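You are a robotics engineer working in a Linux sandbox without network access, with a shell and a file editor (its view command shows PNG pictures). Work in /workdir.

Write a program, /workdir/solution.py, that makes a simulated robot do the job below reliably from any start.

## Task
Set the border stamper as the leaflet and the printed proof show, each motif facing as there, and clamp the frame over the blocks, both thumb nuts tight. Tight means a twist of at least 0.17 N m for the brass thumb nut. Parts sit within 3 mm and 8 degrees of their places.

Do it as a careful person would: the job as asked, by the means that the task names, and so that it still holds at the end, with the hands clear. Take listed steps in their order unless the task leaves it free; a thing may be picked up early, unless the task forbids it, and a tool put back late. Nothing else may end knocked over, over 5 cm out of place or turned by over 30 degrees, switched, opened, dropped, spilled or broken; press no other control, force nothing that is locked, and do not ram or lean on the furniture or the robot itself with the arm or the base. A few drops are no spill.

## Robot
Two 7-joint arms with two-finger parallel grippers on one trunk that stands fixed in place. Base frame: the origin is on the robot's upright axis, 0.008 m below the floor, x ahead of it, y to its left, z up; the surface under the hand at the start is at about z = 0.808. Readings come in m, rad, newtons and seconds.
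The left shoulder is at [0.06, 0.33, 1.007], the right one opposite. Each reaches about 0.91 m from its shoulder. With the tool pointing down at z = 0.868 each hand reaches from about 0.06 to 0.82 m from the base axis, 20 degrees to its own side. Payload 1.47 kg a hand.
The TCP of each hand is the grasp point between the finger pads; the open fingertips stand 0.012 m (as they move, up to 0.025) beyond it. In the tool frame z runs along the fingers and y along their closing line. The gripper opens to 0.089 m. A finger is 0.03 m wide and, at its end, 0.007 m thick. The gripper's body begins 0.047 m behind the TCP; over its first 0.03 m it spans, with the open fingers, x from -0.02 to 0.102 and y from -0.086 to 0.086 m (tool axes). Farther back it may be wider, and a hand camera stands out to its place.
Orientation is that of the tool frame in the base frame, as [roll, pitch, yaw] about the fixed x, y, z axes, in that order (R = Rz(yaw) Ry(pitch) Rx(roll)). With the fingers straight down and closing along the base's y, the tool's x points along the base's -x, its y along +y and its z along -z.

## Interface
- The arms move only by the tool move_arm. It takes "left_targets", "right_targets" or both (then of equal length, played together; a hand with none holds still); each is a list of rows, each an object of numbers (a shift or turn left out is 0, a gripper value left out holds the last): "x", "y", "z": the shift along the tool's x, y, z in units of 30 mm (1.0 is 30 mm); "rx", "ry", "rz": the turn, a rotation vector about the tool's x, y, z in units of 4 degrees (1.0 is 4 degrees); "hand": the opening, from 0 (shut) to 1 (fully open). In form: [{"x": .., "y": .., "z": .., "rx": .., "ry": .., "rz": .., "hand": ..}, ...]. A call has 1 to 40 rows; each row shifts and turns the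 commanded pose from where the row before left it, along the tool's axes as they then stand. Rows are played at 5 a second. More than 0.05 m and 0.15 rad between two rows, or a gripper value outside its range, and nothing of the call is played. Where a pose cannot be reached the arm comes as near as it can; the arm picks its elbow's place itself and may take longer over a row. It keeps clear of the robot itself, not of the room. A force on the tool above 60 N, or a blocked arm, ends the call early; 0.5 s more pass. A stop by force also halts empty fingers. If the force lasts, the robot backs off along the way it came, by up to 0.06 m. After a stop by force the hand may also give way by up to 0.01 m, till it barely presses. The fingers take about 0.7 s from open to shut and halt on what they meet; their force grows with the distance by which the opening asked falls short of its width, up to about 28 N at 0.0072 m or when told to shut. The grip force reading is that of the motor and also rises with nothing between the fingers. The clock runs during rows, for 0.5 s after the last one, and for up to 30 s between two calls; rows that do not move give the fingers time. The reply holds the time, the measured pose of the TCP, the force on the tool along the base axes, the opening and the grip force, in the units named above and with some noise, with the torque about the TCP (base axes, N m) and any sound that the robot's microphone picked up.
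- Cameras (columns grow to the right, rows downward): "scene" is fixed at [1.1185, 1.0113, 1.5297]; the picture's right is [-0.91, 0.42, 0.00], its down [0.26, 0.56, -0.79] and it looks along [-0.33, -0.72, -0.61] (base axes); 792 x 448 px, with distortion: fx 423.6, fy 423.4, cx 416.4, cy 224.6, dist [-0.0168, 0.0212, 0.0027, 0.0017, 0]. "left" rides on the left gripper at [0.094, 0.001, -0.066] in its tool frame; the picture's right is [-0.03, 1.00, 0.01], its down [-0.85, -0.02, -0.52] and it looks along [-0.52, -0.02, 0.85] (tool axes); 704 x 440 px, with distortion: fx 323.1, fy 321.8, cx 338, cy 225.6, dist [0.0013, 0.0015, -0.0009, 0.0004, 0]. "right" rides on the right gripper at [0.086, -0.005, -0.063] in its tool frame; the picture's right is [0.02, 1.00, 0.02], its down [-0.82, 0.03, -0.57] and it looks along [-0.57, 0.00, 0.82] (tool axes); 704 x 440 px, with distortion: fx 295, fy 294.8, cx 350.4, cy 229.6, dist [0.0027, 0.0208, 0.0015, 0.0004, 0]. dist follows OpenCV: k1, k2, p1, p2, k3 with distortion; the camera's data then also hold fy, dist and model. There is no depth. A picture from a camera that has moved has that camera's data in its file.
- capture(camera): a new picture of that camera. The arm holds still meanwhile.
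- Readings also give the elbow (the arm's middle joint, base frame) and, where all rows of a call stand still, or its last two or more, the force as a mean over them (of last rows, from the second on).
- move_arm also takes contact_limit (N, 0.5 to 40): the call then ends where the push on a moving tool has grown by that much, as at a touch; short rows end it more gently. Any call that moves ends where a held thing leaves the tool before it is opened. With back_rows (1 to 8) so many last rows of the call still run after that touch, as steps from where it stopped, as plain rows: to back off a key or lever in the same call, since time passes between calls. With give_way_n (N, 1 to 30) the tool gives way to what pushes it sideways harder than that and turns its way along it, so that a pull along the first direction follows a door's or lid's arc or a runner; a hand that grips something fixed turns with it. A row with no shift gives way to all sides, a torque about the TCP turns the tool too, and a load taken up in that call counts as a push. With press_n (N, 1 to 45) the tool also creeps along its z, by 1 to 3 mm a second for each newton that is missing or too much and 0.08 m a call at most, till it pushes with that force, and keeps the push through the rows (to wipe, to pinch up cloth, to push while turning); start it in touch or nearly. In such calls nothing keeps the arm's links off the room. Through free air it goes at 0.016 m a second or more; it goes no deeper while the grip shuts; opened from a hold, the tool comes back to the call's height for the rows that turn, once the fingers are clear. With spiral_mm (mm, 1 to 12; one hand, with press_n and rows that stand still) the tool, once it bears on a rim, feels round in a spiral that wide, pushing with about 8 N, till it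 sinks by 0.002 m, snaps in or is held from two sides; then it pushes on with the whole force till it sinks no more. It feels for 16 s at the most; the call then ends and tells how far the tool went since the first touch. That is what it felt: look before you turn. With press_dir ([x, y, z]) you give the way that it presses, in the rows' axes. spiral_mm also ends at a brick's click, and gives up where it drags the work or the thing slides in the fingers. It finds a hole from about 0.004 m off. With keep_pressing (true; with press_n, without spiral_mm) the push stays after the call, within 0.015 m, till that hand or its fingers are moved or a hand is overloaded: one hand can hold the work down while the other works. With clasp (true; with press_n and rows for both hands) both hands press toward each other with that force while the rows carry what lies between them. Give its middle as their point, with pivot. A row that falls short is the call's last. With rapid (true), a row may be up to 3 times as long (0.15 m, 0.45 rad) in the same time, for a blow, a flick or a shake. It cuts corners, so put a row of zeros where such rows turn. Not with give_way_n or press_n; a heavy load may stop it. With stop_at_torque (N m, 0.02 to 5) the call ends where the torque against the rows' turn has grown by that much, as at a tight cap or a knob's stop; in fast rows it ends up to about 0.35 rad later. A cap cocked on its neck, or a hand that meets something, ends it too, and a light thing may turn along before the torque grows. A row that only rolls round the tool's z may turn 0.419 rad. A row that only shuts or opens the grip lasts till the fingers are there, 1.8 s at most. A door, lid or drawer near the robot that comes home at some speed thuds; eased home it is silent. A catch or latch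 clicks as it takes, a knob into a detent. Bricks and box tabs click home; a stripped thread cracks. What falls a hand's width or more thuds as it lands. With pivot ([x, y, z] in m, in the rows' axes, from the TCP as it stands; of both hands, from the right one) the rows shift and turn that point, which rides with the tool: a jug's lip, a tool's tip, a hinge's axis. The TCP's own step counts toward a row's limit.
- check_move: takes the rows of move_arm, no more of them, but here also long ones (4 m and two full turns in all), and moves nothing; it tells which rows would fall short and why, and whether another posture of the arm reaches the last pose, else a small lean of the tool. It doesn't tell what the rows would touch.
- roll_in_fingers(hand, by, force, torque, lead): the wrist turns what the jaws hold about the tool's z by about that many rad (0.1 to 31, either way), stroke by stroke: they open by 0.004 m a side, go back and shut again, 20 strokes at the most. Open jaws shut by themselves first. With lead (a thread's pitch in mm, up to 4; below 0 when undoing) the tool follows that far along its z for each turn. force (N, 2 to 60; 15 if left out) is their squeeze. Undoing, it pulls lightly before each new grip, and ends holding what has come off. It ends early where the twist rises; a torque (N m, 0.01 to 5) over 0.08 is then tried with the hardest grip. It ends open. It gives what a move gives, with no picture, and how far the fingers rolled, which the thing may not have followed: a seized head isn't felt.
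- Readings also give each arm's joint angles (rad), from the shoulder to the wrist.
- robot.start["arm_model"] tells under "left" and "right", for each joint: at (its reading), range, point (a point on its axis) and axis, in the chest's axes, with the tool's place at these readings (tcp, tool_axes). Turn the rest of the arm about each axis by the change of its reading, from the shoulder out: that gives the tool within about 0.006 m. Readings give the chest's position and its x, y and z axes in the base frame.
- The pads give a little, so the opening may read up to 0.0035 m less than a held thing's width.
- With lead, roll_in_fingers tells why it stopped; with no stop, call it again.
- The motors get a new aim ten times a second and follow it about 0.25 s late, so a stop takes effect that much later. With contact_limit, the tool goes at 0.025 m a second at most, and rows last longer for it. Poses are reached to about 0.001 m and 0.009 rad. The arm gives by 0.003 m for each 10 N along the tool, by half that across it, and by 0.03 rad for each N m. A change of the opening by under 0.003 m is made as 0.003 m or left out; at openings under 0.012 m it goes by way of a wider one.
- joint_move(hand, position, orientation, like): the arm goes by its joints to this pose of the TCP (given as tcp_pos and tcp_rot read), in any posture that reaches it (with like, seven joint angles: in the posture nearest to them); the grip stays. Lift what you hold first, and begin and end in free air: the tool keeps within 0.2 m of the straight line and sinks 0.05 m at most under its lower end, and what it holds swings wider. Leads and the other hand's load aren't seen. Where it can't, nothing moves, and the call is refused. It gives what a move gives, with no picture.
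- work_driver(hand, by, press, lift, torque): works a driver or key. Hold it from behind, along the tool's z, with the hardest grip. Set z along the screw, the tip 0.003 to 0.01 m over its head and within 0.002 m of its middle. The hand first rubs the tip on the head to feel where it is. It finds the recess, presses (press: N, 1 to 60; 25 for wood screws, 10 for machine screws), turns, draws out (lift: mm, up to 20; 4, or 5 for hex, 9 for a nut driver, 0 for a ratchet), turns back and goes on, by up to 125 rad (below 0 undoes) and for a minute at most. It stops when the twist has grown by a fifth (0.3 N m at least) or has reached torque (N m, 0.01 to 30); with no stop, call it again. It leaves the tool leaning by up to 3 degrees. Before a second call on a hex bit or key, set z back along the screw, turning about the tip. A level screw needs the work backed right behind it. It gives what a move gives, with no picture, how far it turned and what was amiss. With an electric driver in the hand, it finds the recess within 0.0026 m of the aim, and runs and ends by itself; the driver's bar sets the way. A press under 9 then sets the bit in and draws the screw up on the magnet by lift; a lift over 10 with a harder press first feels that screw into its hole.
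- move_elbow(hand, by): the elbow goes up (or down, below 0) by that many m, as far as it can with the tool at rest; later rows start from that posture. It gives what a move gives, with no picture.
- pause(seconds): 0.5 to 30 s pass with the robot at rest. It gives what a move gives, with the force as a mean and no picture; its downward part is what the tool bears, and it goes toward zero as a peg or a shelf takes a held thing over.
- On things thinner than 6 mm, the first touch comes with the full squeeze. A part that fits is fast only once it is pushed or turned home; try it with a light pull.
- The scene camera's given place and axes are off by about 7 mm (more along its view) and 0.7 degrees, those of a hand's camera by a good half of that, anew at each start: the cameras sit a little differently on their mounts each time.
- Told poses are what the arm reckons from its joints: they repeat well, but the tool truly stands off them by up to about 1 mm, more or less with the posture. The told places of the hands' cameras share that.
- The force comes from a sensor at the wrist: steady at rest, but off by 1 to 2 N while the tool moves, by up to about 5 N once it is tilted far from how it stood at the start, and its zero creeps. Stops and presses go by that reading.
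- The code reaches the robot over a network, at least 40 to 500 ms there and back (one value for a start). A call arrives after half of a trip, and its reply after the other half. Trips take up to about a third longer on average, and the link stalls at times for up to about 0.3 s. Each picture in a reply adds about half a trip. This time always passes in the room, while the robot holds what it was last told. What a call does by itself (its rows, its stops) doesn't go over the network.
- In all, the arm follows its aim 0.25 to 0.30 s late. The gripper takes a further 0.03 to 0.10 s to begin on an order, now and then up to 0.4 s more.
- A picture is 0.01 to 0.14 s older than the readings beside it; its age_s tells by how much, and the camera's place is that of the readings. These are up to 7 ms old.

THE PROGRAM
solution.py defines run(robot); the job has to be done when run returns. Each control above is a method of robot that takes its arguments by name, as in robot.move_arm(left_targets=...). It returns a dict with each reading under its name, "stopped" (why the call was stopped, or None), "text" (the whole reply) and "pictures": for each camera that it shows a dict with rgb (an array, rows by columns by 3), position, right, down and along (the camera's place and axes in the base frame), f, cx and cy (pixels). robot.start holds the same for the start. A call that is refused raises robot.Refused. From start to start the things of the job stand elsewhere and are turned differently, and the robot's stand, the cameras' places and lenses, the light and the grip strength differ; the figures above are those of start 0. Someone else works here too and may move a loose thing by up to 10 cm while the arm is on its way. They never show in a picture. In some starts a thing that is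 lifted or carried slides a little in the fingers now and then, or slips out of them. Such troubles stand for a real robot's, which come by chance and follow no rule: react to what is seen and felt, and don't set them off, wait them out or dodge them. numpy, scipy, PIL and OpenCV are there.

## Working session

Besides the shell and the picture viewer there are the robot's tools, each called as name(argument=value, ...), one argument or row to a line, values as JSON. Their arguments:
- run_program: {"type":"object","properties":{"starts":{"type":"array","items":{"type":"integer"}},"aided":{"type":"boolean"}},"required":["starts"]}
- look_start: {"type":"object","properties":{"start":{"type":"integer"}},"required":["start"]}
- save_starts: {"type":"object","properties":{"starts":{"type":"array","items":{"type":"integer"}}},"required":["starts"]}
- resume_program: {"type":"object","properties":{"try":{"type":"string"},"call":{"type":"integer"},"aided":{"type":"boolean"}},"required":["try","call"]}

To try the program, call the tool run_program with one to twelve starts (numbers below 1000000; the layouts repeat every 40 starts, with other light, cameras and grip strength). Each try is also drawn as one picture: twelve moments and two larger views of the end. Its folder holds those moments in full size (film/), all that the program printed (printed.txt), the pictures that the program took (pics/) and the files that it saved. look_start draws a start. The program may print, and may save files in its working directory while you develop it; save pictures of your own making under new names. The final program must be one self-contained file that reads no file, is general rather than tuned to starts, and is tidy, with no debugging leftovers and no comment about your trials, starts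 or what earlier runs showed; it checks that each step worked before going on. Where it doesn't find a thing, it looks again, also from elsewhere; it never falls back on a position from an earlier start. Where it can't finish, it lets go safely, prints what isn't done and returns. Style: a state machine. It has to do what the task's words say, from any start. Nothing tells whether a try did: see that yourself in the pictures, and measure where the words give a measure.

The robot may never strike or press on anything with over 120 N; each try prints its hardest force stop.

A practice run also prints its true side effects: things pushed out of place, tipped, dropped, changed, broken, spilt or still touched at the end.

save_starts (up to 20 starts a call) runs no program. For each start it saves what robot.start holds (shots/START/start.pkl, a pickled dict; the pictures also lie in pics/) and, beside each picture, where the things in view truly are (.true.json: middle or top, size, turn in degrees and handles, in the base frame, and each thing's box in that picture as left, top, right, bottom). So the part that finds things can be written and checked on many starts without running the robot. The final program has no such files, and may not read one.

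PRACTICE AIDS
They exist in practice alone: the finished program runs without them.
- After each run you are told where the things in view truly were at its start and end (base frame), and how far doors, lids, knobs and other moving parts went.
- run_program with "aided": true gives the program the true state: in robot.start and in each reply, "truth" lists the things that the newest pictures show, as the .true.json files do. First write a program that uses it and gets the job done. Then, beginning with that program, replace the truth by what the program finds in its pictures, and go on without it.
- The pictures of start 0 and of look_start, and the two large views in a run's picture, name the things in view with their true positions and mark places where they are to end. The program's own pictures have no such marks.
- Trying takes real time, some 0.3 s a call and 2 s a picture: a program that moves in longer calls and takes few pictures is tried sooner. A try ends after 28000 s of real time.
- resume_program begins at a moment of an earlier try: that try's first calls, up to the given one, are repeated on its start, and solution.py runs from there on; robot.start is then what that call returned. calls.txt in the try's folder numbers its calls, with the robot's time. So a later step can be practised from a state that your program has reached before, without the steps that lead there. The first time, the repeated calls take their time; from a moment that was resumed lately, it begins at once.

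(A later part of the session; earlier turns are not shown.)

```bash
cd /workdir && cat src/80_work*
```

```text
# ---------------------------------------------------------------- skills

WIDE, MEDIUM, CLOSE = 0.85 * MM, 0.75 * MM, 0.55 * MM    # what a pixel spans in a view of a region, the bed, a part
FRAME_SEAT = POCKET_FLOOR + FLANGE_TOP
NUT_PERCH, NUT_SEAT = STUD_TOP - 5 * MM, FRAME_SEAT + FRAME_TOP
NUT_PITCH, NUT_TORQUE = 1 * MM, 0.25
NUT_RUN = 2 * np.pi * (NUT_PERCH - NUT_SEAT) / NUT_PITCH
HAUL_PACE = 1.7 * MM    # any faster, and the jerks of its rubber feet work the bed out of the fingers
ENDS_UNSEEN = np.array([0, 1, 1, 1, 1, 1])    # from near, nothing tells where the frame is along its length
PECKS = [np.array([np.cos(2.4 * k), 0.55 * np.sin(2.4 * k)]) * k ** 0.6 * 0.6 * MM for k in range(28)]


class Worker:
    """Looks, takes, carries, fits, hauls and screws, with one hand at a time."""

    def __init__(self, hands, bench):
        self.hands, self.hand, self.bench = hands, hands[0], bench
        self.planner = Planner(bench, hands)

    def travel(self, hand, goal, opening=None):
        if hand is not self.hand:
            self.travel(self.hand, self.hand.rest)
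            self.hand = hand
        if hand.twisted and not hand.load:
            hand.follow(hand.path(self.planner.route(hand, hand.ready), 0.04))
            hand.untwist()
        stops = self.planner.route(hand, goal, opening)
        if hand.load and hand.load.kind == "frame":
            hand.move(*stops, pace=0.005, contact_limit=6)
        else:
            hand.move(*stops, pace=0.025 if hand.load else 0.04, opening=opening)

    def rise(self):
        self.hand.move(*self.planner.ascent(self.hand), pace=0.015)

    def look_round(self, target, fineness=WIDE, count=3):
        """Views of a point from different sides; if none can be had, one from where the hand is."""
        views = []
        for _ in range(count):
            outlook = self.planner.outlook(target, fineness, self.hand, views)
            if outlook:
                with contextlib.suppress(Shortfall):
                    self.travel(*outlook, OPEN)
                views.append(self.hand.look())
        return views or [self.hand.look()]

    def note_parts(self, views, centre, size):
        """Replaces what is known of the loose parts in a square by what the views show."""
        bench = self.bench
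        square = flat_pose((*centre[:2], bench.home[2, 3]), yaw_of(bench.home))
        found = find_parts(views, square, size, bench.level, bench.stamper_boxes() + (bench.frame.boxes if bench.frame else []))
        found = [replace(part, pose=bench.unsunk(part)) for part in found if not bench.near_cup(part.middle, 40 * MM)]
        bench.loose = found + [
            part for part in bench.loose
            if not (abs(apply(inv(square), part.middle)).max() < size / 2 and views_of(part.middle, views))
            and all(np.linalg.norm(part.middle - other.middle) > 18 * MM for other in found)]

    def scan(self, centre, fineness):
        self.note_parts(self.look_round(centre, fineness), centre, 0.3 if fineness == WIDE else 0.08)

    def measure_bed(self, views, spread):
        """Corrects the bed's pose by views of it and of all that is mounted on it; tells whether they show it."""
        bench, hand = self.bench, self.hand
        hiders = bench.lying_boxes() + (placed(hand.load.boxes, hand.pose) if hand.load else [])
        bed = locate(bench.stamper, bench.bed.pose, views, spread, hiders)
        if bed.fit > FAINT_FIT:
            bench.bed = bed
        return bed is bench.bed

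    def find_again(self, shape, near):
        """The stamper or the frame, wherever it has come to lie round a point."""
        for x, y in ((0, 0), (0.12, -0.05), (-0.12, -0.05)):
            centre = flat_pose((*near[:2], self.bench.home[2, 3]), yaw_of(self.bench.home)) @ shift(x, y)
            views = self.look_round(place_of(centre))
            for top in (24 * MM, 8 * MM, 45 * MM)[:3 * bool(views)]:
                thing = find_long(shape, views, lifted(centre, top), 0.6, 0.55, leeway(4, 5, 2, 1))
                if thing.fit > LEAST_FIT:
                    return thing
        raise Setback(f"the {shape.kind} is not in sight")

    def refind_bed(self):
        """Measures the bed anew, and searches for it unless it lies flat near where it was."""
        bench = self.bench
        views = self.look_round(bench.bed.middle)
        bench.bed.pose = self.planner.resting_bed(bench.bed.pose)
        self.measure_bed(views, leeway(6, 0, 0, 2))
        pocket_apart = [self.planner.resting_bed(bench.bed.pose @ shift(x)) for x in POCKETS[2:-2]]
        bed = best(fitted(bench.stamper, pose, views, leeway(2, 0, 0, 0.5), bench.lying_boxes()) for pose in pocket_apart)
        bench.bed = bed if bed.fit > GOOD_FIT else best([bed, self.find_again(bench.stamper, bed.middle)])

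    def measure_stowed_frame(self):
        """Finds just where the frame lies on its rests; once it is in the hand, its ends are out of sight."""
        frame = self.bench.frame
        resting = at_height(levelled(frame.pose), self.bench.home[2, 3] + REST_TOP)
        self.bench.frame = locate(frame.shape, resting, self.look_round(frame.middle), leeway(3, 0, 0, 1))
        if self.bench.frame.fit < LEAST_FIT:
            raise Setback("the frame is not on its rests")

    def inspect(self, keys):
        """Checks from several sides that mounted parts sit in their places; those that do not count as loose again."""
        bench = self.bench
        middle = np.mean([bench.on_bed(key).middle for key in keys], 0)
        views = self.look_round(middle, CLOSE if keys[0] in STUDS else MEDIUM)
        self.measure_bed(views, leeway(2, 0, 0, 0.5))
        amiss = []
        for key in keys:
            seat, part = bench.on_bed(key).pose, bench.mounted.pop(key)
            hiders = bench.stamper_boxes()
            seen = locate(part.shape, seat, views, leeway(1, 3, 1, 0.3) if key == "frame" else leeway(1.5, 2, 3, 3), hiders)
            settled = fitted(part.shape, at_height(seat, seen.pose[2, 3]) if key in STUDS else seat, views, leeway(1, 0, 0, 2), hiders)
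            if sits(seen, seat) or settled.fit > max(seen.fit - 0.02, LEAST_FIT):
                bench.mounted[key] = Thing(part.kind, inv(bench.bed.pose) @ settled.pose)
            else:
                amiss.append(part.kind)
                bench.remember(seen)
        if amiss:
            raise Setback(f"not in place: {', '.join(amiss)}")

    def confirm(self, thing, view):
        """Corrects a thing's pose by a last look from above, as it may have been moved."""
        hiders = self.bench.hiders(thing.middle, thing)
        if thing.kind == "frame":
            seen = locate(thing.shape, thing.pose, [view], leeway(1.5, 0, 0, 0.5) * ENDS_UNSEEN, hiders)
        else:
            alike = ("diamond", "nut") if thing.kind in ("diamond", "nut") else (thing.kind,)
            spread = leeway(4, 0, 0, 8) if self.bench.stands(thing) else leeway(2, 2, 3, 3)
            seen = best(locate(SHAPES[kind], thing.pose, [view], spread, hiders) for kind in alike)
        if seen.fit < LEAST_FIT or seen.kind != thing.kind:
            raise Setback(f"the {thing.kind} is not where it was")
        if thing.kind == "nut":
            seen.pose = seen.pose @ turn(Z * turn_of(inv(seen.pose) @ thing.pose)[2])
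        thing.pose, thing.fit = self.bench.unsunk(seen), seen.fit

    def carry(self, thing, plan):
        """Picks a thing up and mounts it or puts it down, as the plan says, which is asked again after the last look."""
        transfer = plan()
        for looked in (False, True):
            if not transfer:
                raise Setback(f"there is no way to take the {thing.kind}")
            hand, opening = transfer.hand, transfer.grasp.width + SPARE
            above = lifted(thing.pose @ transfer.grasp.pose, HOVER)
            if not looked or hand is not self.hand or gap(hand.pose, above)[1] > 0.2:
                self.travel(hand, above, opening)
            if not looked:
                self.confirm(thing, hand.look())
                transfer = plan()
        self.close_on(thing, transfer.grasp)
        self.bench.forget(thing)
        self.rise()
        if transfer.place.key is None:
            self.put_down(transfer.place.pose)
        else:
            self.mount(transfer.place.key, inv(self.bench.bed.pose) @ transfer.place.pose)

    def carry_one(self, things, plan, shunned=()):
        """Carries that one of the things for which the plan is best; failing that, sets one upright or makes room."""
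        def effort(thing):
            transfer = way(thing)
            return transfer.cost + 3 * (thing.fit < GOOD_FIT) if transfer else np.inf

        def making_way(part):
            return self.planner.aside(part, self.hand, [*shunned, *elbow_room])

        def planned_or_upright(thing):
            return plan(thing) or thing in bench.loose and not bench.stands(thing) and making_way(thing)

        bench = self.bench
        elbow_room = [Box(box.pose, box.low - 30 * MM, box.high + 30 * MM) for thing in things for box in thing.boxes]
        beside = [part for part in bench.parts_in(elbow_room) if part not in things]
        for choice, way in ((things, planned_or_upright), (beside, making_way)):
            efforts = list(map(effort, choice))
            if np.isfinite(efforts).any():
                thing = self.seen_closely(choice[np.argmin(efforts)])
                self.carry(thing, functools.partial(way, thing))
                return
        raise Setback(f"there is no way to take the {things[0].kind}")

    def seen_closely(self, thing):
        """The thing itself, or what near views show in its place if it is a doubtful or fallen part."""
        if thing.kind == "frame" or thing.fit > GOOD_FIT and self.bench.stands(thing):
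            return thing
        self.scan(thing.middle, CLOSE)
        distances = {part: np.linalg.norm(part.middle - thing.middle) for part in self.bench.loose if part.kind == thing.kind}
        if min(distances.values(), default=np.inf) > 40 * MM:
            raise Setback(f"the {thing.kind} is not where it was")
        return min(distances, key=distances.get)

    def clear(self, parts, shunned, wanted=None):
        """Takes one of the parts out of the shunned boxes, at best into one of the wanted seats."""
        self.carry_one(parts, lambda part: self.planner.aside(part, self.hand, shunned, wanted), shunned)

    def fill(self, key, seat):
        """Mounts a part as the seat shows, unless one must first be moved, off the bed or for a better grasp.

        Tells whether the seat is filled.
        """
        bench = self.bench
        strays = bench.parts_in(bench.over_bed())
        things = [thing for thing in [*bench.loose, bench.frame] if thing and thing.kind == seat.kind]
        if strays:
            self.clear(strays, bench.over_bed())
        elif things:
            goals = self.planner.seats(seat.kind, {key: seat})
            self.carry_one(things, lambda thing: self.planner.transfer(thing, goals, self.hand, stop_tilts=(0,)))
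        else:
            raise Setback(f"a {seat.kind} is missing")
        return key in bench.mounted

    def close_on(self, thing, grasp):
        """Lowers the open fingers round a thing and grips it."""
        hand, tool = self.hand, thing.pose @ grasp.pose
        back = unit(Z - tool[2, 1] * tool[:3, 1])
        hand.move(shift(*back * 20 * MM) @ tool, pace=0.015, opening=grasp.width + SPARE)
        hand.settle(shift(*back * 20 * MM) @ tool, 0.7 * MM)
        if hand.feel(tool, force=5, pace=0.004) and gap(hand.pose, tool)[0] > 3.5 * MM:
            raise Setback(f"the fingers met something on their way to the {thing.kind}")
        hand.grip(0)
        if not -4 * MM < hand.opening - grasp.width < 2 * MM:
            raise Setback(f"the fingers did not get hold of the {thing.kind}")
        hand.load = Thing(thing.kind, centred(inv(hand.pose) @ thing.pose, grasp.pose))

    def measure_load(self, view):
        """Finds how the load sits in the fingers, in which it may have slid or swung."""
        hand, shape = self.hand, self.hand.load.shape
        closing, expected = hand.load.pose[1, :3] ** 2, hand.pose @ hand.load.pose
        told = ENDS_UNSEEN if shape.kind == "frame" else 1
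        firm = search(shape, expected, [view], told * leeway(1.5))
        firm = fitted(shape, firm, [view], told * leeway(1, 0, 0, 0.3))
        slid = search(shape, expected, [view], told * np.r_[(1 - closing) * 4 * MM, closing * 8 * DEG])
        slid = fitted(shape, slid, [view], told * (leeway(1.5, 1.5, 0.3, 0.3) + np.r_[0, 0, 0, closing * 5 * DEG]))
        seen = slid if slid.fit > firm.fit + 0.06 else firm
        if seen.fit < FAINT_FIT:
            raise Setback(f"the {shape.kind} does not sit in the fingers as it should")
        hand.load.pose = inv(hand.pose) @ seen.pose

    def let_go(self, spare=SPARE):
        hand = self.hand
        hand.load = None
        hand.grip(hand.opening + spare)
        self.rise()

    def free_hand(self, at_once=False):
        """Sets down what the hand may hold, at a free place or at once where it is, and gets clear of it."""
        hand = self.hand
        hand.call("pause", seconds=1)
        if hand.holds and hand.load.kind != "bed" and not at_once:
            with contextlib.suppress(Setback):
                self.rise()
                self.put_down(self.planner.unloading(hand))
                return
        if hand.holds:
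            hand.feel(at_height(hand.pose, self.bench.home[2, 3]), force=10 if hand.load.kind == "bed" else 3)
        self.let_go()

    def put_down(self, pose):
        """Carries the load to a pose, sets it down by touch and lets go."""
        hand, load = self.hand, self.hand.load
        tool = pose @ inv(load.pose)
        self.travel(hand, lifted(tool, HOVER))
        hand.move(lifted(tool, 30 * MM), pace=0.015)
        hand.feel(lifted(tool, -12 * MM))
        hand.check_hold()
        if hand.pose[2, 3] - tool[2, 3] > 12 * MM:
            raise Setback(f"something lies where the {load.kind} was to go")
        thing = Thing(load.kind, hand.pose @ load.pose)
        if thing.kind != "frame" and tilt_of(pose) < 30 * DEG:
            upright = turn(swing(thing.pose[:3, 2], Z)) @ thing.pose
            thing = Thing(load.kind, flat_pose((*thing.middle[:2], self.bench.level(thing.middle)), yaw_of(upright)),
                          float(tilt_of(pose) < UPRIGHT))
        self.bench.remember(thing)
        self.let_go()

    def mount(self, key, seat):
        """Fits the load into a seat on the bed and lets go."""
        hand, kind = self.hand, self.hand.load.kind
        for _ in range(3):
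            seated = self.aim(seat)
            if self.press_in(seated) if kind in MOTIFS else self.slip_on(seated, STUD_TOP - seat[2, 3]):
                self.bench.mounted[key] = Thing(kind, seat)
                self.let_go()
                return
            hand.move(lifted(hand.pose, 20 * MM), pace=0.005)
        raise Setback(f"the {kind} did not go into its place")

    def aim(self, seat):
        """Holds the load over a seat on the bed and sees both in one picture; gives the tool's pose at the seat.

        The bed's height is left free in the fit, as any error in it would shift the bed along the line of sight.
        """
        hand, bench, height = self.hand, self.bench, self.bench.bed.pose[2, 3]
        self.travel(hand, bench.bed.pose @ at_height(seat, STUD_TOP + 14 * MM) @ inv(hand.load.pose))
        view = hand.look()
        hand.check_hold()
        self.measure_load(view)
        if not self.measure_bed([view], leeway(2.5, 1.2, 0, 0.7)):
            raise Setback("the bed is not where it was")
        bench.bed.pose = at_height(bench.bed.pose, height)
        return bench.bed.pose @ seat @ inv(hand.load.pose)

    def press_in(self, seated):
        """Lowers a block by touch, and feels for the pocket if it lands on the rim; tells whether it is in."""
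        hand = self.hand
        hand.feel(at_height(seated, hand.pose[2, 3]), lifted(seated, 10 * MM))
        hand.feel(lifted(seated, 8 * MM), lifted(seated, -3 * MM), force=2.2, pace=0.0012)
        if MM < hand.pose[2, 3] - seated[2, 3] < 9 * MM:
            hand.feel_round()
        hand.check_hold()
        return hand.pose[2, 3] - seated[2, 3] < 2 * MM

    def slip_on(self, seated, depth):
        """Lowers the load onto the studs by touch, ever farther round the aim; tells whether it sank by that depth.

        The arm strays a little on each way down, and by much the same each time; the next try allows for that.
        """
        hand, stray = self.hand, np.zeros(6)
        along = unit(seated[:3, 0] * (1, 1, 0))
        for x, y in PECKS:
            aimed = shift(*x * along + y * np.cross(Z, along)) @ seated
            tool = nudged(aimed, -stray, np.zeros(3))[0]
            clear = lifted(tool, depth + 3 * MM)
            hand.feel(at_height(hand.pose, clear[2, 3]), clear, lifted(tool, -3 * MM), force=2.2, pace=0.0012)
            hand.check_hold()
            if hand.pose[2, 3] - seated[2, 3] < depth - 1.8 * MM:
                hand.feel(at_height(hand.pose, seated[2, 3] - 3 * MM), force=6, pace=0.0015)
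                if hand.pose[2, 3] - seated[2, 3] < 0.3 * depth + MM:
                    return True
            off = inv(at_height(aimed, hand.pose[2, 3])) @ hand.pose
            stray += 0.6 * np.r_[place_of(off), turn_of(off)]
        return False

    def haul(self, goal):
        """Slides the bed to a pose by its near end, and sees where it has come to lie."""
        bench = self.bench
        poses = self.planner.haul(bench.bed.pose, goal)
        cost, hand, grasp = self.planner.hauler(poses)
        if not np.isfinite(cost):
            raise Stuck("no hand can slide the bed")
        self.travel(hand, lifted(bench.bed.pose @ grasp.pose, HOVER), grasp.width + SPARE)
        if not self.measure_bed([hand.look()], leeway(1.5, 0, 0, 0.3)):
            raise Setback("the bed is not where it was")
        self.close_on(bench.bed, grasp)
        poses = self.planner.haul(bench.bed.pose, goal)
        stopped = hand.follow(hand.path(poses[1:] @ inv(hand.load.pose), HAUL_PACE), contact_limit=25)
        bench.bed.pose = hand.pose @ hand.load.pose
        hand.check_hold()
        if stopped:
            raise Setback(f"the bed did not slide: {stopped}")
        self.let_go()
        self.refind_bed()
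        if not np.less(gap(bench.bed.pose, poses[-1]), (12 * MM, 3 * DEG)).all():
            raise Setback("the bed has not come to lie where it should")

    def grip_nut(self, stud):
        """Grips the nut on a stud from straight above, with the wrist wound back."""
        hold = grasp(NUT, COLLAR_TOP + 1.5 * MM, 0, 0)
        spot = place_of(self.bench.on_bed(stud).pose @ hold.pose)
        hand = max(self.hands, key=lambda one: one.arm.ease(one.arm.plumb(spot)) + 0.3 * (one is self.hand))
        tool = hand.arm.plumb(spot) @ turn(-Z * 1.7)
        self.travel(hand, lifted(tool, 30 * MM), NUT + SPARE)
        self.close_on(Thing("nut", tool @ inv(hold.pose)), hold)
        hand.load = None

    def screw(self, stud):
        """Starts the nut on its thread under a light push, runs it down, and checks that it is tight on the frame.

        The full twist is given in short turns only, since the bed may turn along under it.
        """
        hand, rolled, tight = self.hand, 0.0, False
        self.grip_nut(stud)
        hand.rows([{"rz": 3.0}] * 16, press_n=4, stop_at_torque=NUT_TORQUE / 2)
        for snug in (0.07, 0.08, 0.12):
            if not tight:
                rolled += hand.roll(2 * NUT_RUN - rolled, NUT_PITCH, torque=snug)[0]
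                tight = hand.roll(0.5, NUT_PITCH, force=30, torque=NUT_TORQUE)[1]
        self.let_go(4 * MM)
        self.bench.mounted[stud].pose[2, 3] = NUT_SEAT if tight else NUT_PERCH
        self.refind_bed()
        self.inspect([stud])
        if not tight:
            raise Setback("the nut has not come tight")
        if rolled < 0.7 * NUT_RUN and self.bench.mounted[stud].pose[2, 3] > NUT_SEAT + 2.5 * MM:
            self.grip_nut(stud)
            self.hand.roll(-rolled - np.pi, -NUT_PITCH, force=30)
            raise Setback("the nut has jammed on its thread")


def centred(pose, grasp):
    """The pose in the tool's axes that a thing takes as the jaws square and centre it."""
    point = apply(pose, place_of(grasp))
    return shift(*point * (1, 0, 1)) @ turn(swing((pose @ grasp)[:3, 1], Y)) @ shift(*-point) @ pose


def sits(part, seat):
    """Whether a part, as seen, is in a seat; a nut may be at any height on its stud."""
    x, y, z = apply(inv(seat), part.middle) - part.shape.middle
    if part.kind == "nut":
        return part.fit > FAINT_FIT and np.hypot(x, y) < 4 * MM and tilt_of(part.pose) < 15 * DEG
    turned = min(gap(part.pose, pose)[1] for pose in like_poses(part.kind, seat))
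    return part.fit > FAINT_FIT and max(abs(x), abs(y), z) < 2.6 * MM and turned < 7 * DEG
```

```bash
cd /workdir && cat src/90_job* && cat dev/hook.py dev/build.py
```

```text
# ---------------------------------------------------------------- the job

class State(enum.Enum):
    """Each state is run by the method of Job with its name in small letters, which gives the next state."""
    FIND_BED = enum.auto()
    SURVEY = enum.auto()
    STOW_FRAME = enum.auto()
    READ_PROOF = enum.auto()
    COUNT_PARTS = enum.auto()
    CLEAR_LANE = enum.auto()
    CHECK_LANE = enum.auto()
    PULL_BED = enum.auto()
    SET_BLOCK = enum.auto()
    CHECK_BLOCKS = enum.auto()
    PUT_FRAME = enum.auto()
    PUT_NUT = enum.auto()
    TIGHTEN_NUT = enum.auto()
    RETURN_BED = enum.auto()
    RECOVER = enum.auto()
    WITHDRAW = enum.auto()
    END = enum.auto()


class Job:
    """The state machine.

    The bed's far stud lies out of reach or hard by the leaflet, and the bed is too heavy to carry. So it is slid
    across the block board for the work, and slid back at the end. What is mounted on it is kept in bench.mounted:
    blocks under the number of their pocket, the frame under its name, nuts under the place of their stud.
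    """
    MOST_SETBACKS, MOST_STEPS = 10, 250
    LOOKOUTS = ((0.42, 0.5, 0), (0.58, 0.3, 0), (0.55, 0.1, -0.3))
    SEARCH_GRID = ((0.45, 0.04), (0.26, 0.04), (0.42, -0.16), (0.24, -0.15), (0.56, -0.1), (0.08, -0.14),
                   (0.08, 0.06), (0.36, 0.13))

    def __init__(self, robot):
        self.robot = robot
        self.hands = [Hand(robot, "left"), Hand(robot, "right")]
        self.bench = self.worker = self.planner = None
        self.row, self.work_place, self.tight = [], None, set()
        self.interrupted, self.setbacks = None, collections.Counter()

    def run(self):
        state = State.FIND_BED
        for steps in itertools.count():
            if state is State.END:
                break
            state = self.step(state if steps < self.MOST_STEPS else State.WITHDRAW)
        undone = [what for _, what in self.undone()]
        print("Not done: " + "; ".join(undone) + "." if undone else "The stamper is set and clamped.")

    def step(self, state):
        try:
            return getattr(self, state.name.lower())()
        except (Setback, Stuck, self.robot.Refused) as trouble:
            print(f"{state.name}: {trouble}")
            stage = tuple(self.undone())
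            self.setbacks[stage] += 1
            if state is State.WITHDRAW:
                return State.END
            if isinstance(trouble, Stuck) or self.setbacks[stage] > self.MOST_SETBACKS:
                return State.WITHDRAW
            if state in (State.FIND_BED, State.SURVEY):
                return State.FIND_BED
            if state is not State.RECOVER:
                self.interrupted = state
            return State.RECOVER

    def bed_is_at(self, pose):
        return pose is not None and np.less(gap(self.bench.bed.pose, pose), (25 * MM, 8 * DEG)).all()

    def undone(self):
        """What is left to do, in its order: the state that begins on it, and a description."""
        mounted = self.bench.mounted if self.bench else {}
        empty = sum(pocket not in mounted for pocket in range(len(POCKETS)))
        steps = [(not self.row, State.READ_PROOF, "the proof is not read"),
                 (empty, State.SET_BLOCK, f"{empty} blocks are not set"),
                 ("frame" not in mounted, State.CHECK_BLOCKS, "the frame is not on"),
                 (len(self.tight) < 2, State.PUT_NUT, f"{2 - len(self.tight)} of the nuts are not tight"),
                 (self.bench and not self.bed_is_at(self.bench.home), State.RETURN_BED, "the stamper is not back in its place")]
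        return [(state, what) for left, state, what in steps if left]

    def onward(self):
        """The state that takes up what is left to do."""
        if self.row and len(self.tight) < 2 and not self.bed_is_at(self.work_place):
            return State.CLEAR_LANE
        return next((state for state, _ in self.undone()), State.WITHDRAW)

    # ---- finding everything

    def find_bed(self):
        left, right = self.hands
        for pose in (tool_pose((0.4, -0.33, 1.18), yaw_of(right.pose)), right.ready, right.rest):
            right.move(pose, opening=OPEN)
            right.look()    # tells how its camera sits
        left.move(tool_pose((0.4, 0.33, 1.18), yaw_of(left.pose)))
        views = []
        for x, y, heading in self.LOOKOUTS:
            left.move(tool_pose((x, y, 1.2), heading, 0.7), opening=OPEN)
            views.append(left.look())
        bed = best(find_long(SHAPES["bed"], views[k:] + views[:k], shift(x + 0.07, y, TABLE_HEIGHT + BED_TOP),
                             0.8, 1.0, leeway(5, 8, 0, 1)) for k, (x, y, _) in enumerate(self.LOOKOUTS))
        if bed.fit < GOOD_FIT:
            raise Setback("the bed is not in sight")
        bed.pose = bed.pose @ turn(Z * np.pi * (place_of(bed.pose) @ bed.pose[:3, 1] < 0))
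        self.bench = Bench(bed)
        self.worker = Worker(self.hands, self.bench)
        self.planner = self.worker.planner
        return State.SURVEY

    def survey(self):
        bench, worker = self.bench, self.worker
        views = worker.look_round(place_of(bench.at(0, -0.07)))
        bench.frame = find_long(SHAPES["frame"], views, bench.at(0, -0.08, 24 * MM), 0.6, 0.55, leeway(4, 5, 2, 1))
        if bench.frame.fit < LEAST_FIT:
            bench.frame = worker.find_again(SHAPES["frame"], place_of(bench.at(0.1, -0.1)))
        if not worker.measure_bed(views, leeway(4, 5, 0, 1)):
            raise Setback("the bed is not where it seemed to be")
        bench.home = levelled(bench.bed.pose)
        size = np.array([PROOF_LENGTH, PROOF_WIDTH])
        bench.proof, proof_contrast = find_board(views, bench.at(0, -0.12), size - 3 * MM, size + 3 * MM)
        beside = [view for x in (0.29, 0.47) for view in worker.look_round(place_of(bench.at(x, -0.05)))]
        bench.board, contrast = find_board(beside, bench.at(0.33, -0.07), (0.18, 0.14), (0.28, 0.23))
        if min(contrast, proof_contrast) < 0.25:
            raise Setback("one of the boards is not in sight")
        bench.edge = find_edge(views + beside, bench.home, bench.boards)
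        bench.cup = find_cup(worker.look_round(place_of(bench.at(0.56, 0.06, CUP_TOP)), count=1), bench.at(0.56, 0.06))
        worker.note_parts(beside, place_of(bench.at(0.38, -0.07)), 0.5)
        return State.STOW_FRAME

    def stow_frame(self):
        """The frame goes onto its rests, where it covers neither bed nor proof."""
        frame, worker = self.bench.frame, self.worker
        rests = self.planner.rests(frame)
        if not any(np.less(gap(frame.pose, rest.pose), (12 * MM, 4 * DEG)).all() for rest in rests):
            worker.carry(frame, lambda: self.planner.transfer(frame, rests, worker.hand))
        return State.COUNT_PARTS if self.row else State.READ_PROOF

    def read_proof(self):
        proof = self.bench.proof
        for x, count in ((0, 2), (0.04, 3), (-0.04, 3)):
            row = read_proof(self.worker.look_round(apply(proof.pose, (x, -0.02, 0)), count=count), proof)
            if len(row) == len(POCKETS):
                self.row = row
                return State.COUNT_PARTS
        raise Setback("the proof cannot be read")

    def count_parts(self):
        """Looks at doubtful parts from near, then all over the table, till every part is known."""
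        bench = self.bench
        needed = collections.Counter([kind for kind, _ in self.row] + ["nut", "nut"])

        def known():
            return collections.Counter(part.kind for part in [*bench.loose, *bench.mounted.values()])

        looks = [(part.middle, CLOSE) for part in sorted(bench.loose, key=lambda part: part.fit)
                 if known()[part.kind] > needed[part.kind]]
        for spot, fineness in looks + [(place_of(bench.at(x, y)), WIDE) for x, y in self.SEARCH_GRID]:
            if needed - known():
                self.worker.scan(spot, fineness)
        return self.onward()

    # ---- bringing the bed within reach

    def unset(self):
        """The blocks that are yet to be set, by the numbers of their pockets and posed in the bed's axes."""
        return {pocket: Thing(kind, flat_pose((POCKETS[pocket], 0, POCKET_FLOOR), quarters * np.pi / 2))
                for pocket, (kind, quarters) in enumerate(self.row) if pocket not in self.bench.mounted}

    def lane(self):
        """The way that the bed has yet to go."""
        if self.work_place is None:
            self.work_place = self.planner.work_place()
        if self.work_place is None:
            raise Stuck("the bed cannot be brought within reach")
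        return self.planner.lane(self.planner.haul(self.bench.bed.pose, self.work_place))

    def clear_lane(self):
        """Blocks in the bed's way go straight into their pockets if these are within reach; other parts go aside."""
        bench, lane = self.bench, self.lane()
        parts = bench.parts_in(bench.over_bed()) or bench.parts_in(lane)
        if not parts:
            return State.CHECK_LANE
        self.worker.clear(parts, lane, self.unset())
        return State.CLEAR_LANE

    def check_lane(self):
        self.worker.scan(apply(self.work_place, 0.04 * X), WIDE)
        return State.CLEAR_LANE if self.bench.parts_in(self.lane()) else State.PULL_BED

    def pull_bed(self):
        self.worker.haul(self.work_place)
        return self.onward()

    # ---- the leaflet's steps

    def set_block(self):
        pocket = min(self.unset())
        self.worker.fill(pocket, self.unset()[pocket])
        return self.onward()

    def check_blocks(self):
        self.worker.inspect(range(len(POCKETS)))
        return State.PUT_FRAME

    def put_frame(self):
        self.worker.measure_stowed_frame()
        if not self.worker.fill("frame", Thing("frame", shift(z=FRAME_SEAT))):
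            return State.PUT_FRAME
        self.worker.inspect(["frame"])
        return State.PUT_NUT

    def put_nut(self):
        stud = next(x for x in STUDS if x not in self.tight)
        perched = stud in self.bench.mounted or self.worker.fill(stud, Thing("nut", shift(stud, 0, NUT_PERCH)))
        return State.TIGHTEN_NUT if perched else State.PUT_NUT

    def tighten_nut(self):
        stud = next(x for x in STUDS if x not in self.tight)
        self.worker.screw(stud)
        self.tight.add(stud)
        return self.onward()

    def return_bed(self):
        """Where the nuts have turned the bed out of one hand's range, it is first set straight by the other."""
        bench, planner = self.bench, self.planner
        direct = np.isfinite(planner.hauler(planner.haul(bench.bed.pose, bench.home))[0])
        self.worker.haul(bench.home if direct else self.work_place)
        return self.onward()

    # ---- trouble, and the end

    def recover(self):
        """Frees the hand and finds out anew how things lie round it."""
        bench, worker = self.bench, self.worker
        spot = np.r_[place_of(worker.hand.pose)[:2], bench.home[2, 3]]
        worker.free_hand()
        worker.refind_bed()
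        if self.interrupted in (State.STOW_FRAME, State.READ_PROOF, State.PUT_FRAME):
            bench.frame = None
            bench.mounted.pop("frame", None)
            bench.frame = worker.find_again(SHAPES["frame"], spot)
            return State.STOW_FRAME
        for stud in set(STUDS) & set(bench.mounted) - self.tight:
            worker.inspect([stud])
        worker.scan(spot, WIDE)
        return State.COUNT_PARTS

    def withdraw(self):
        if self.worker:
            self.worker.free_hand(at_once=True)
            self.worker.travel(self.worker.hand, self.worker.hand.rest)
        return State.END


def run(robot):
    Job(robot).run()


# ======== practice log
import pickle, time, traceback
np.set_printoptions(precision=1, suppress=True, linewidth=200)
_KIND = {'green leaf block':'leaf','blue flower block':'flower','yellow diamond block':'diamond','red heart block':'heart','brass thumb nut':'nut','stamper bed':'bed','clamp frame':'frame','proof board':'proof','block board':'board'}
_H = {'bed': .035, 'frame': .008, 'nut': .0145}
class _Spy:
    def __init__(s, r): s.r = r; s.start = r.start; s.Refused = r.Refused; s.n = 0; s.truth = []; s.t = 0; s.pics = 0
    def __getattr__(s, k):
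        def f(**a):
            s.n += 1
            o = getattr(s.r, k)(**a)
            s.t = o.get('time', s.t)
            if 'left_joint angles' in o:
                with open('joints.txt', 'a') as f: _print(s.n, *[x for h in ('left', 'right') for x in list(o[h + '_joint angles']) + list(o[h + '_tcp_pos'])], file=f)
            if k == 'capture': s.truth = o.get('truth') or []; s.pics += 1
            if k == 'roll_in_fingers': _log('  roll', o['stopped'], o.get('fingers rolled'), 'z', o[a['hand'] + '_tcp_pos'][2], o['text'][-200:].replace(chr(10), '|') if o['stopped'] else '')
            elif 'press_n' in a: _log('  press', str(o['stopped'])[30:80], [o[h + '_tcp_pos'][2] for h in ('left', 'right')])
            elif o.get('stopped') and 'contact_limit' not in a: _log('  STOP', o['stopped'])
            return o
        return f
_print = print
def _log(*a):
    with open('log.txt', 'a') as f: _print(f'[{_S.n} p{_S.pics} {_S.t:.0f}s]', *a, file=f)
def print(*a): _log('!!', *a); _print(f'[{_S.n}]', str(a[0])[:110])
def _show(P): return f"({P[0,3]*1e3:.1f} {P[1,3]*1e3:.1f} {P[2,3]*1e3:.1f} y{yaw_of(P)/DEG:.1f} t{tilt_of(P)/DEG:.1f})"
def _err(kind, pose):
    c = apply(pose, Z * _H.get(kind, .023) / 2)
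    T = [t for t in _S.truth if _KIND.get(t['name']) == kind]
    if not T: return ''
    t = min(T, key=lambda t: np.linalg.norm(t['centre'] - c)); m = 360 / SYMMETRY.get(kind, 2)
    return f"err{(c - t['centre']) * 1e3} y{(yaw_of(pose) / DEG - t['yaw'] + m / 2) % m - m / 2:.1f} t{t['tilt']}"
def _wrap(cls, name, after):
    f = getattr(cls, name)
    def g(self, *a, **k):
        r = f(self, *a, **k); after(self, r, *a, **k); return r
    setattr(cls, name, g)
def _rel(w, P): return _show(inv(w.bench.home) @ P)
_wrap(Worker, 'confirm', lambda w, r, t, v: _log('  confirm', w.hand.name, t.kind, _rel(w, t.pose), f'{t.fit:.2f}', _err(t.kind, t.pose)))
_wrap(Worker, 'measure_bed', lambda w, r, *a: _log('  bed', r, _rel(w, w.bench.bed.pose), f'{w.bench.bed.fit:.2f}', _err('bed', w.bench.bed.pose)))
_wrap(Worker, 'measure_load', lambda w, r, v: _log('  load', _show(w.hand.load.pose), _err(w.hand.load.kind, w.hand.pose @ w.hand.load.pose)))
for _m in ('press_in', 'slip_on'): _wrap(Worker, _m, lambda w, r, seated, *a: _log('  FIT', r, w.hand.name, w.hand.load.kind, 'tool off', place_of(inv(seated) @ w.hand.pose) * 1e3, 'lean', round(180 - tilt_of(w.hand.pose) / DEG), 'head', round(yaw_of(inv(w.bench.bed.pose) @ w.hand.pose) / DEG)))
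_wrap(Hand, 'untwist', lambda h, r: _log('  UNTWIST', h.name, h.read('joint angles')))
Job.MOST_SETBACKS = 4
_wrap(Worker, 'close_on', lambda w, r, t, g: _log('  held', t.kind, f'{w.hand.opening*1e3:.1f}', _show(w.hand.load.pose)))
_wrap(Worker, 'put_down', lambda w, r, p: _log('  put', _rel(w, p)))
_wrap(Worker, 'note_parts', lambda w, r, *a: _log('  parts', *[f'{p.kind}{_rel(w, p.pose)}{p.fit:.2f}' for p in w.bench.loose]))
_wrap(Hand, 'feel', lambda h, r, *a, **k: _log('    feel', r, (place_of(h.pose) - place_of(a[-1])) * 1e3, f'{yaw_of(inv(a[-1]) @ h.pose) / DEG:.2f}', h.read('contact_force')))
_wrap(Planner, 'work_place', lambda p, r: _log('  place', r is not None and _rel(p, r), 'board', _rel(p, p.bench.board.pose), 'cup', p.bench.cup is not None and apply(inv(p.bench.home), p.bench.cup) * 1e3))
_move = Hand.move
def _moved(h, *goals, **k):
    try: _move(h, *goals, **k)
    except Setback:
        _log('  SHORT', h.name, _show(h.pose), 'goal', _show(goals[-1]), 'n', len(goals), 'joints', h.read('joint angles').tolist(), 'elbow', h.read('elbow') * 1e3, [l for l in h.reading['text'].split(chr(10)) if not l.startswith(('left_', 'right_', 'chest', 'time'))]); raise
Hand.move = _moved
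_sits = sits
def sits(part, seat):
    r = _sits(part, seat); _log('  sits', r, part.kind, _show(inv(seat) @ part.pose), f'{part.fit:.2f}', _err(part.kind, part.pose)); return r
_LOOKS = []
def _looked(h, v):
    _LOOKS.append(dict(n=_S.n, hand=h.name, pose=h.pose, mount=h.mount, opening=h.opening, truth=_S.truth, load=h.load and (h.load.kind, h.load.pose.copy())))
    pickle.dump(_LOOKS, open('looks.pkl', 'wb'))
_wrap(Hand, 'look', _looked)
def _plain(o):
    if isinstance(o, (Thing, Box, Bench)): return ('@' + type(o).__name__, {k: _plain(v) for k, v in vars(o).items()})
    if isinstance(o, list): return [_plain(v) for v in o]
    if type(o) is dict: return {k: _plain(v) for k, v in o.items()}
    return o
def _rich(o):
    if isinstance(o, tuple) and len(o) == 2 and isinstance(o[0], str) and o[0][0] == '@':
        x = object.__new__(globals()[o[0][1:]]); vars(x).update(_rich(o[1])); return x
    if isinstance(o, list): return [_rich(v) for v in o]
    if type(o) is dict: return {k: _rich(v) for k, v in o.items()}
    return o
_step = Job.step; _SNAP = {}
def _logged(j, state):
    _log(state.name, f'cpu {time.process_time():.0f}')
    if j.bench:
        _SNAP[_S.n] = pickle.dumps(_plain(dict(state=state.name, bench=j.bench, active=j.hands.index(j.worker.hand), mounts=[h.mount for h in j.hands], loads=[h.load for h in j.hands],
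            job={k: v for k, v in vars(j).items() if k not in ('find_bed', 'robot', 'hands', 'bench', 'worker', 'planner', 'interrupted', 'setbacks')})))
        pickle.dump(_SNAP, open('snap.pkl', 'wb'))
    if state.name == globals().get('_UNTIL'): return State.END
    return _step(j, state)
Job.step = _logged
def run(robot):
    global _S
    _S = _Spy(robot)
    if '_START' in globals():
        _S.start = dict(_S.pause(seconds=0.5), **_START)
    else:
        _st = dict(arm_model=robot.start['arm_model'], pictures={h: {k: np.array(v).tolist() for k, v in p.items() if k != 'rgb'} for h, p in robot.start['pictures'].items()})
        globals()['_START'] = _st
    pickle.dump(globals()['_START'], open('start.pkl', 'wb'))
    j = Job(_S)
    try:
        if '_RESUME' in globals():
            d = _rich(pickle.loads(_RESUME)); vars(j).update(d['job']); j.bench = d['bench']; j.worker = Worker(j.hands, j.bench); j.planner = j.worker.planner
            j.worker.hand = j.hands[d['active']]
            for h, m, l in zip(j.hands, d['mounts'], d['loads']): h.mount, h.load, h.finger_pictures = m, l, h.finger_pictures * 4
            j.find_bed = lambda: State[d['state']]
            if '_experiment' in globals(): return _experiment(j)
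        j.run()
    except Exception as e: _log(traceback.format_exc()); _print('CRASH', repr(e)[:150], [f.name for f in traceback.extract_tb(e.__traceback__)][-4:])
    _log('end', f'cpu {time.process_time():.0f}')
"""build.py [final] | [until=STATE] [resume=DIR:CALL] [extra=FILE]"""
import glob,sys,pickle
s=''.join(open(f).read() for f in sorted(glob.glob('/workdir/src/*.py')))
A=dict(a.split('=') for a in sys.argv[1:] if '=' in a)
if 'final' not in sys.argv:
    s+=open('/workdir/dev/hook.py').read()
    if 'until' in A: s+=f"_UNTIL={A['until']!r}\n"
    if 'resume' in A:
        d,n=A['resume'].split(':');s+=f"_RESUME={pickle.load(open(f'/workdir/runs/{d}/snap.pkl','rb'))[int(n)]!r}\n"
        s+=f"_START={pickle.load(open(f'/workdir/runs/{d}/start.pkl','rb'))!r}\n"
    if 'extra' in A: s+=open('/workdir/dev/'+A['extra']).read()
compile(s,'solution.py','exec');open('/workdir/solution.py','w').write(s);print(len(s.splitlines()),'lines')
```

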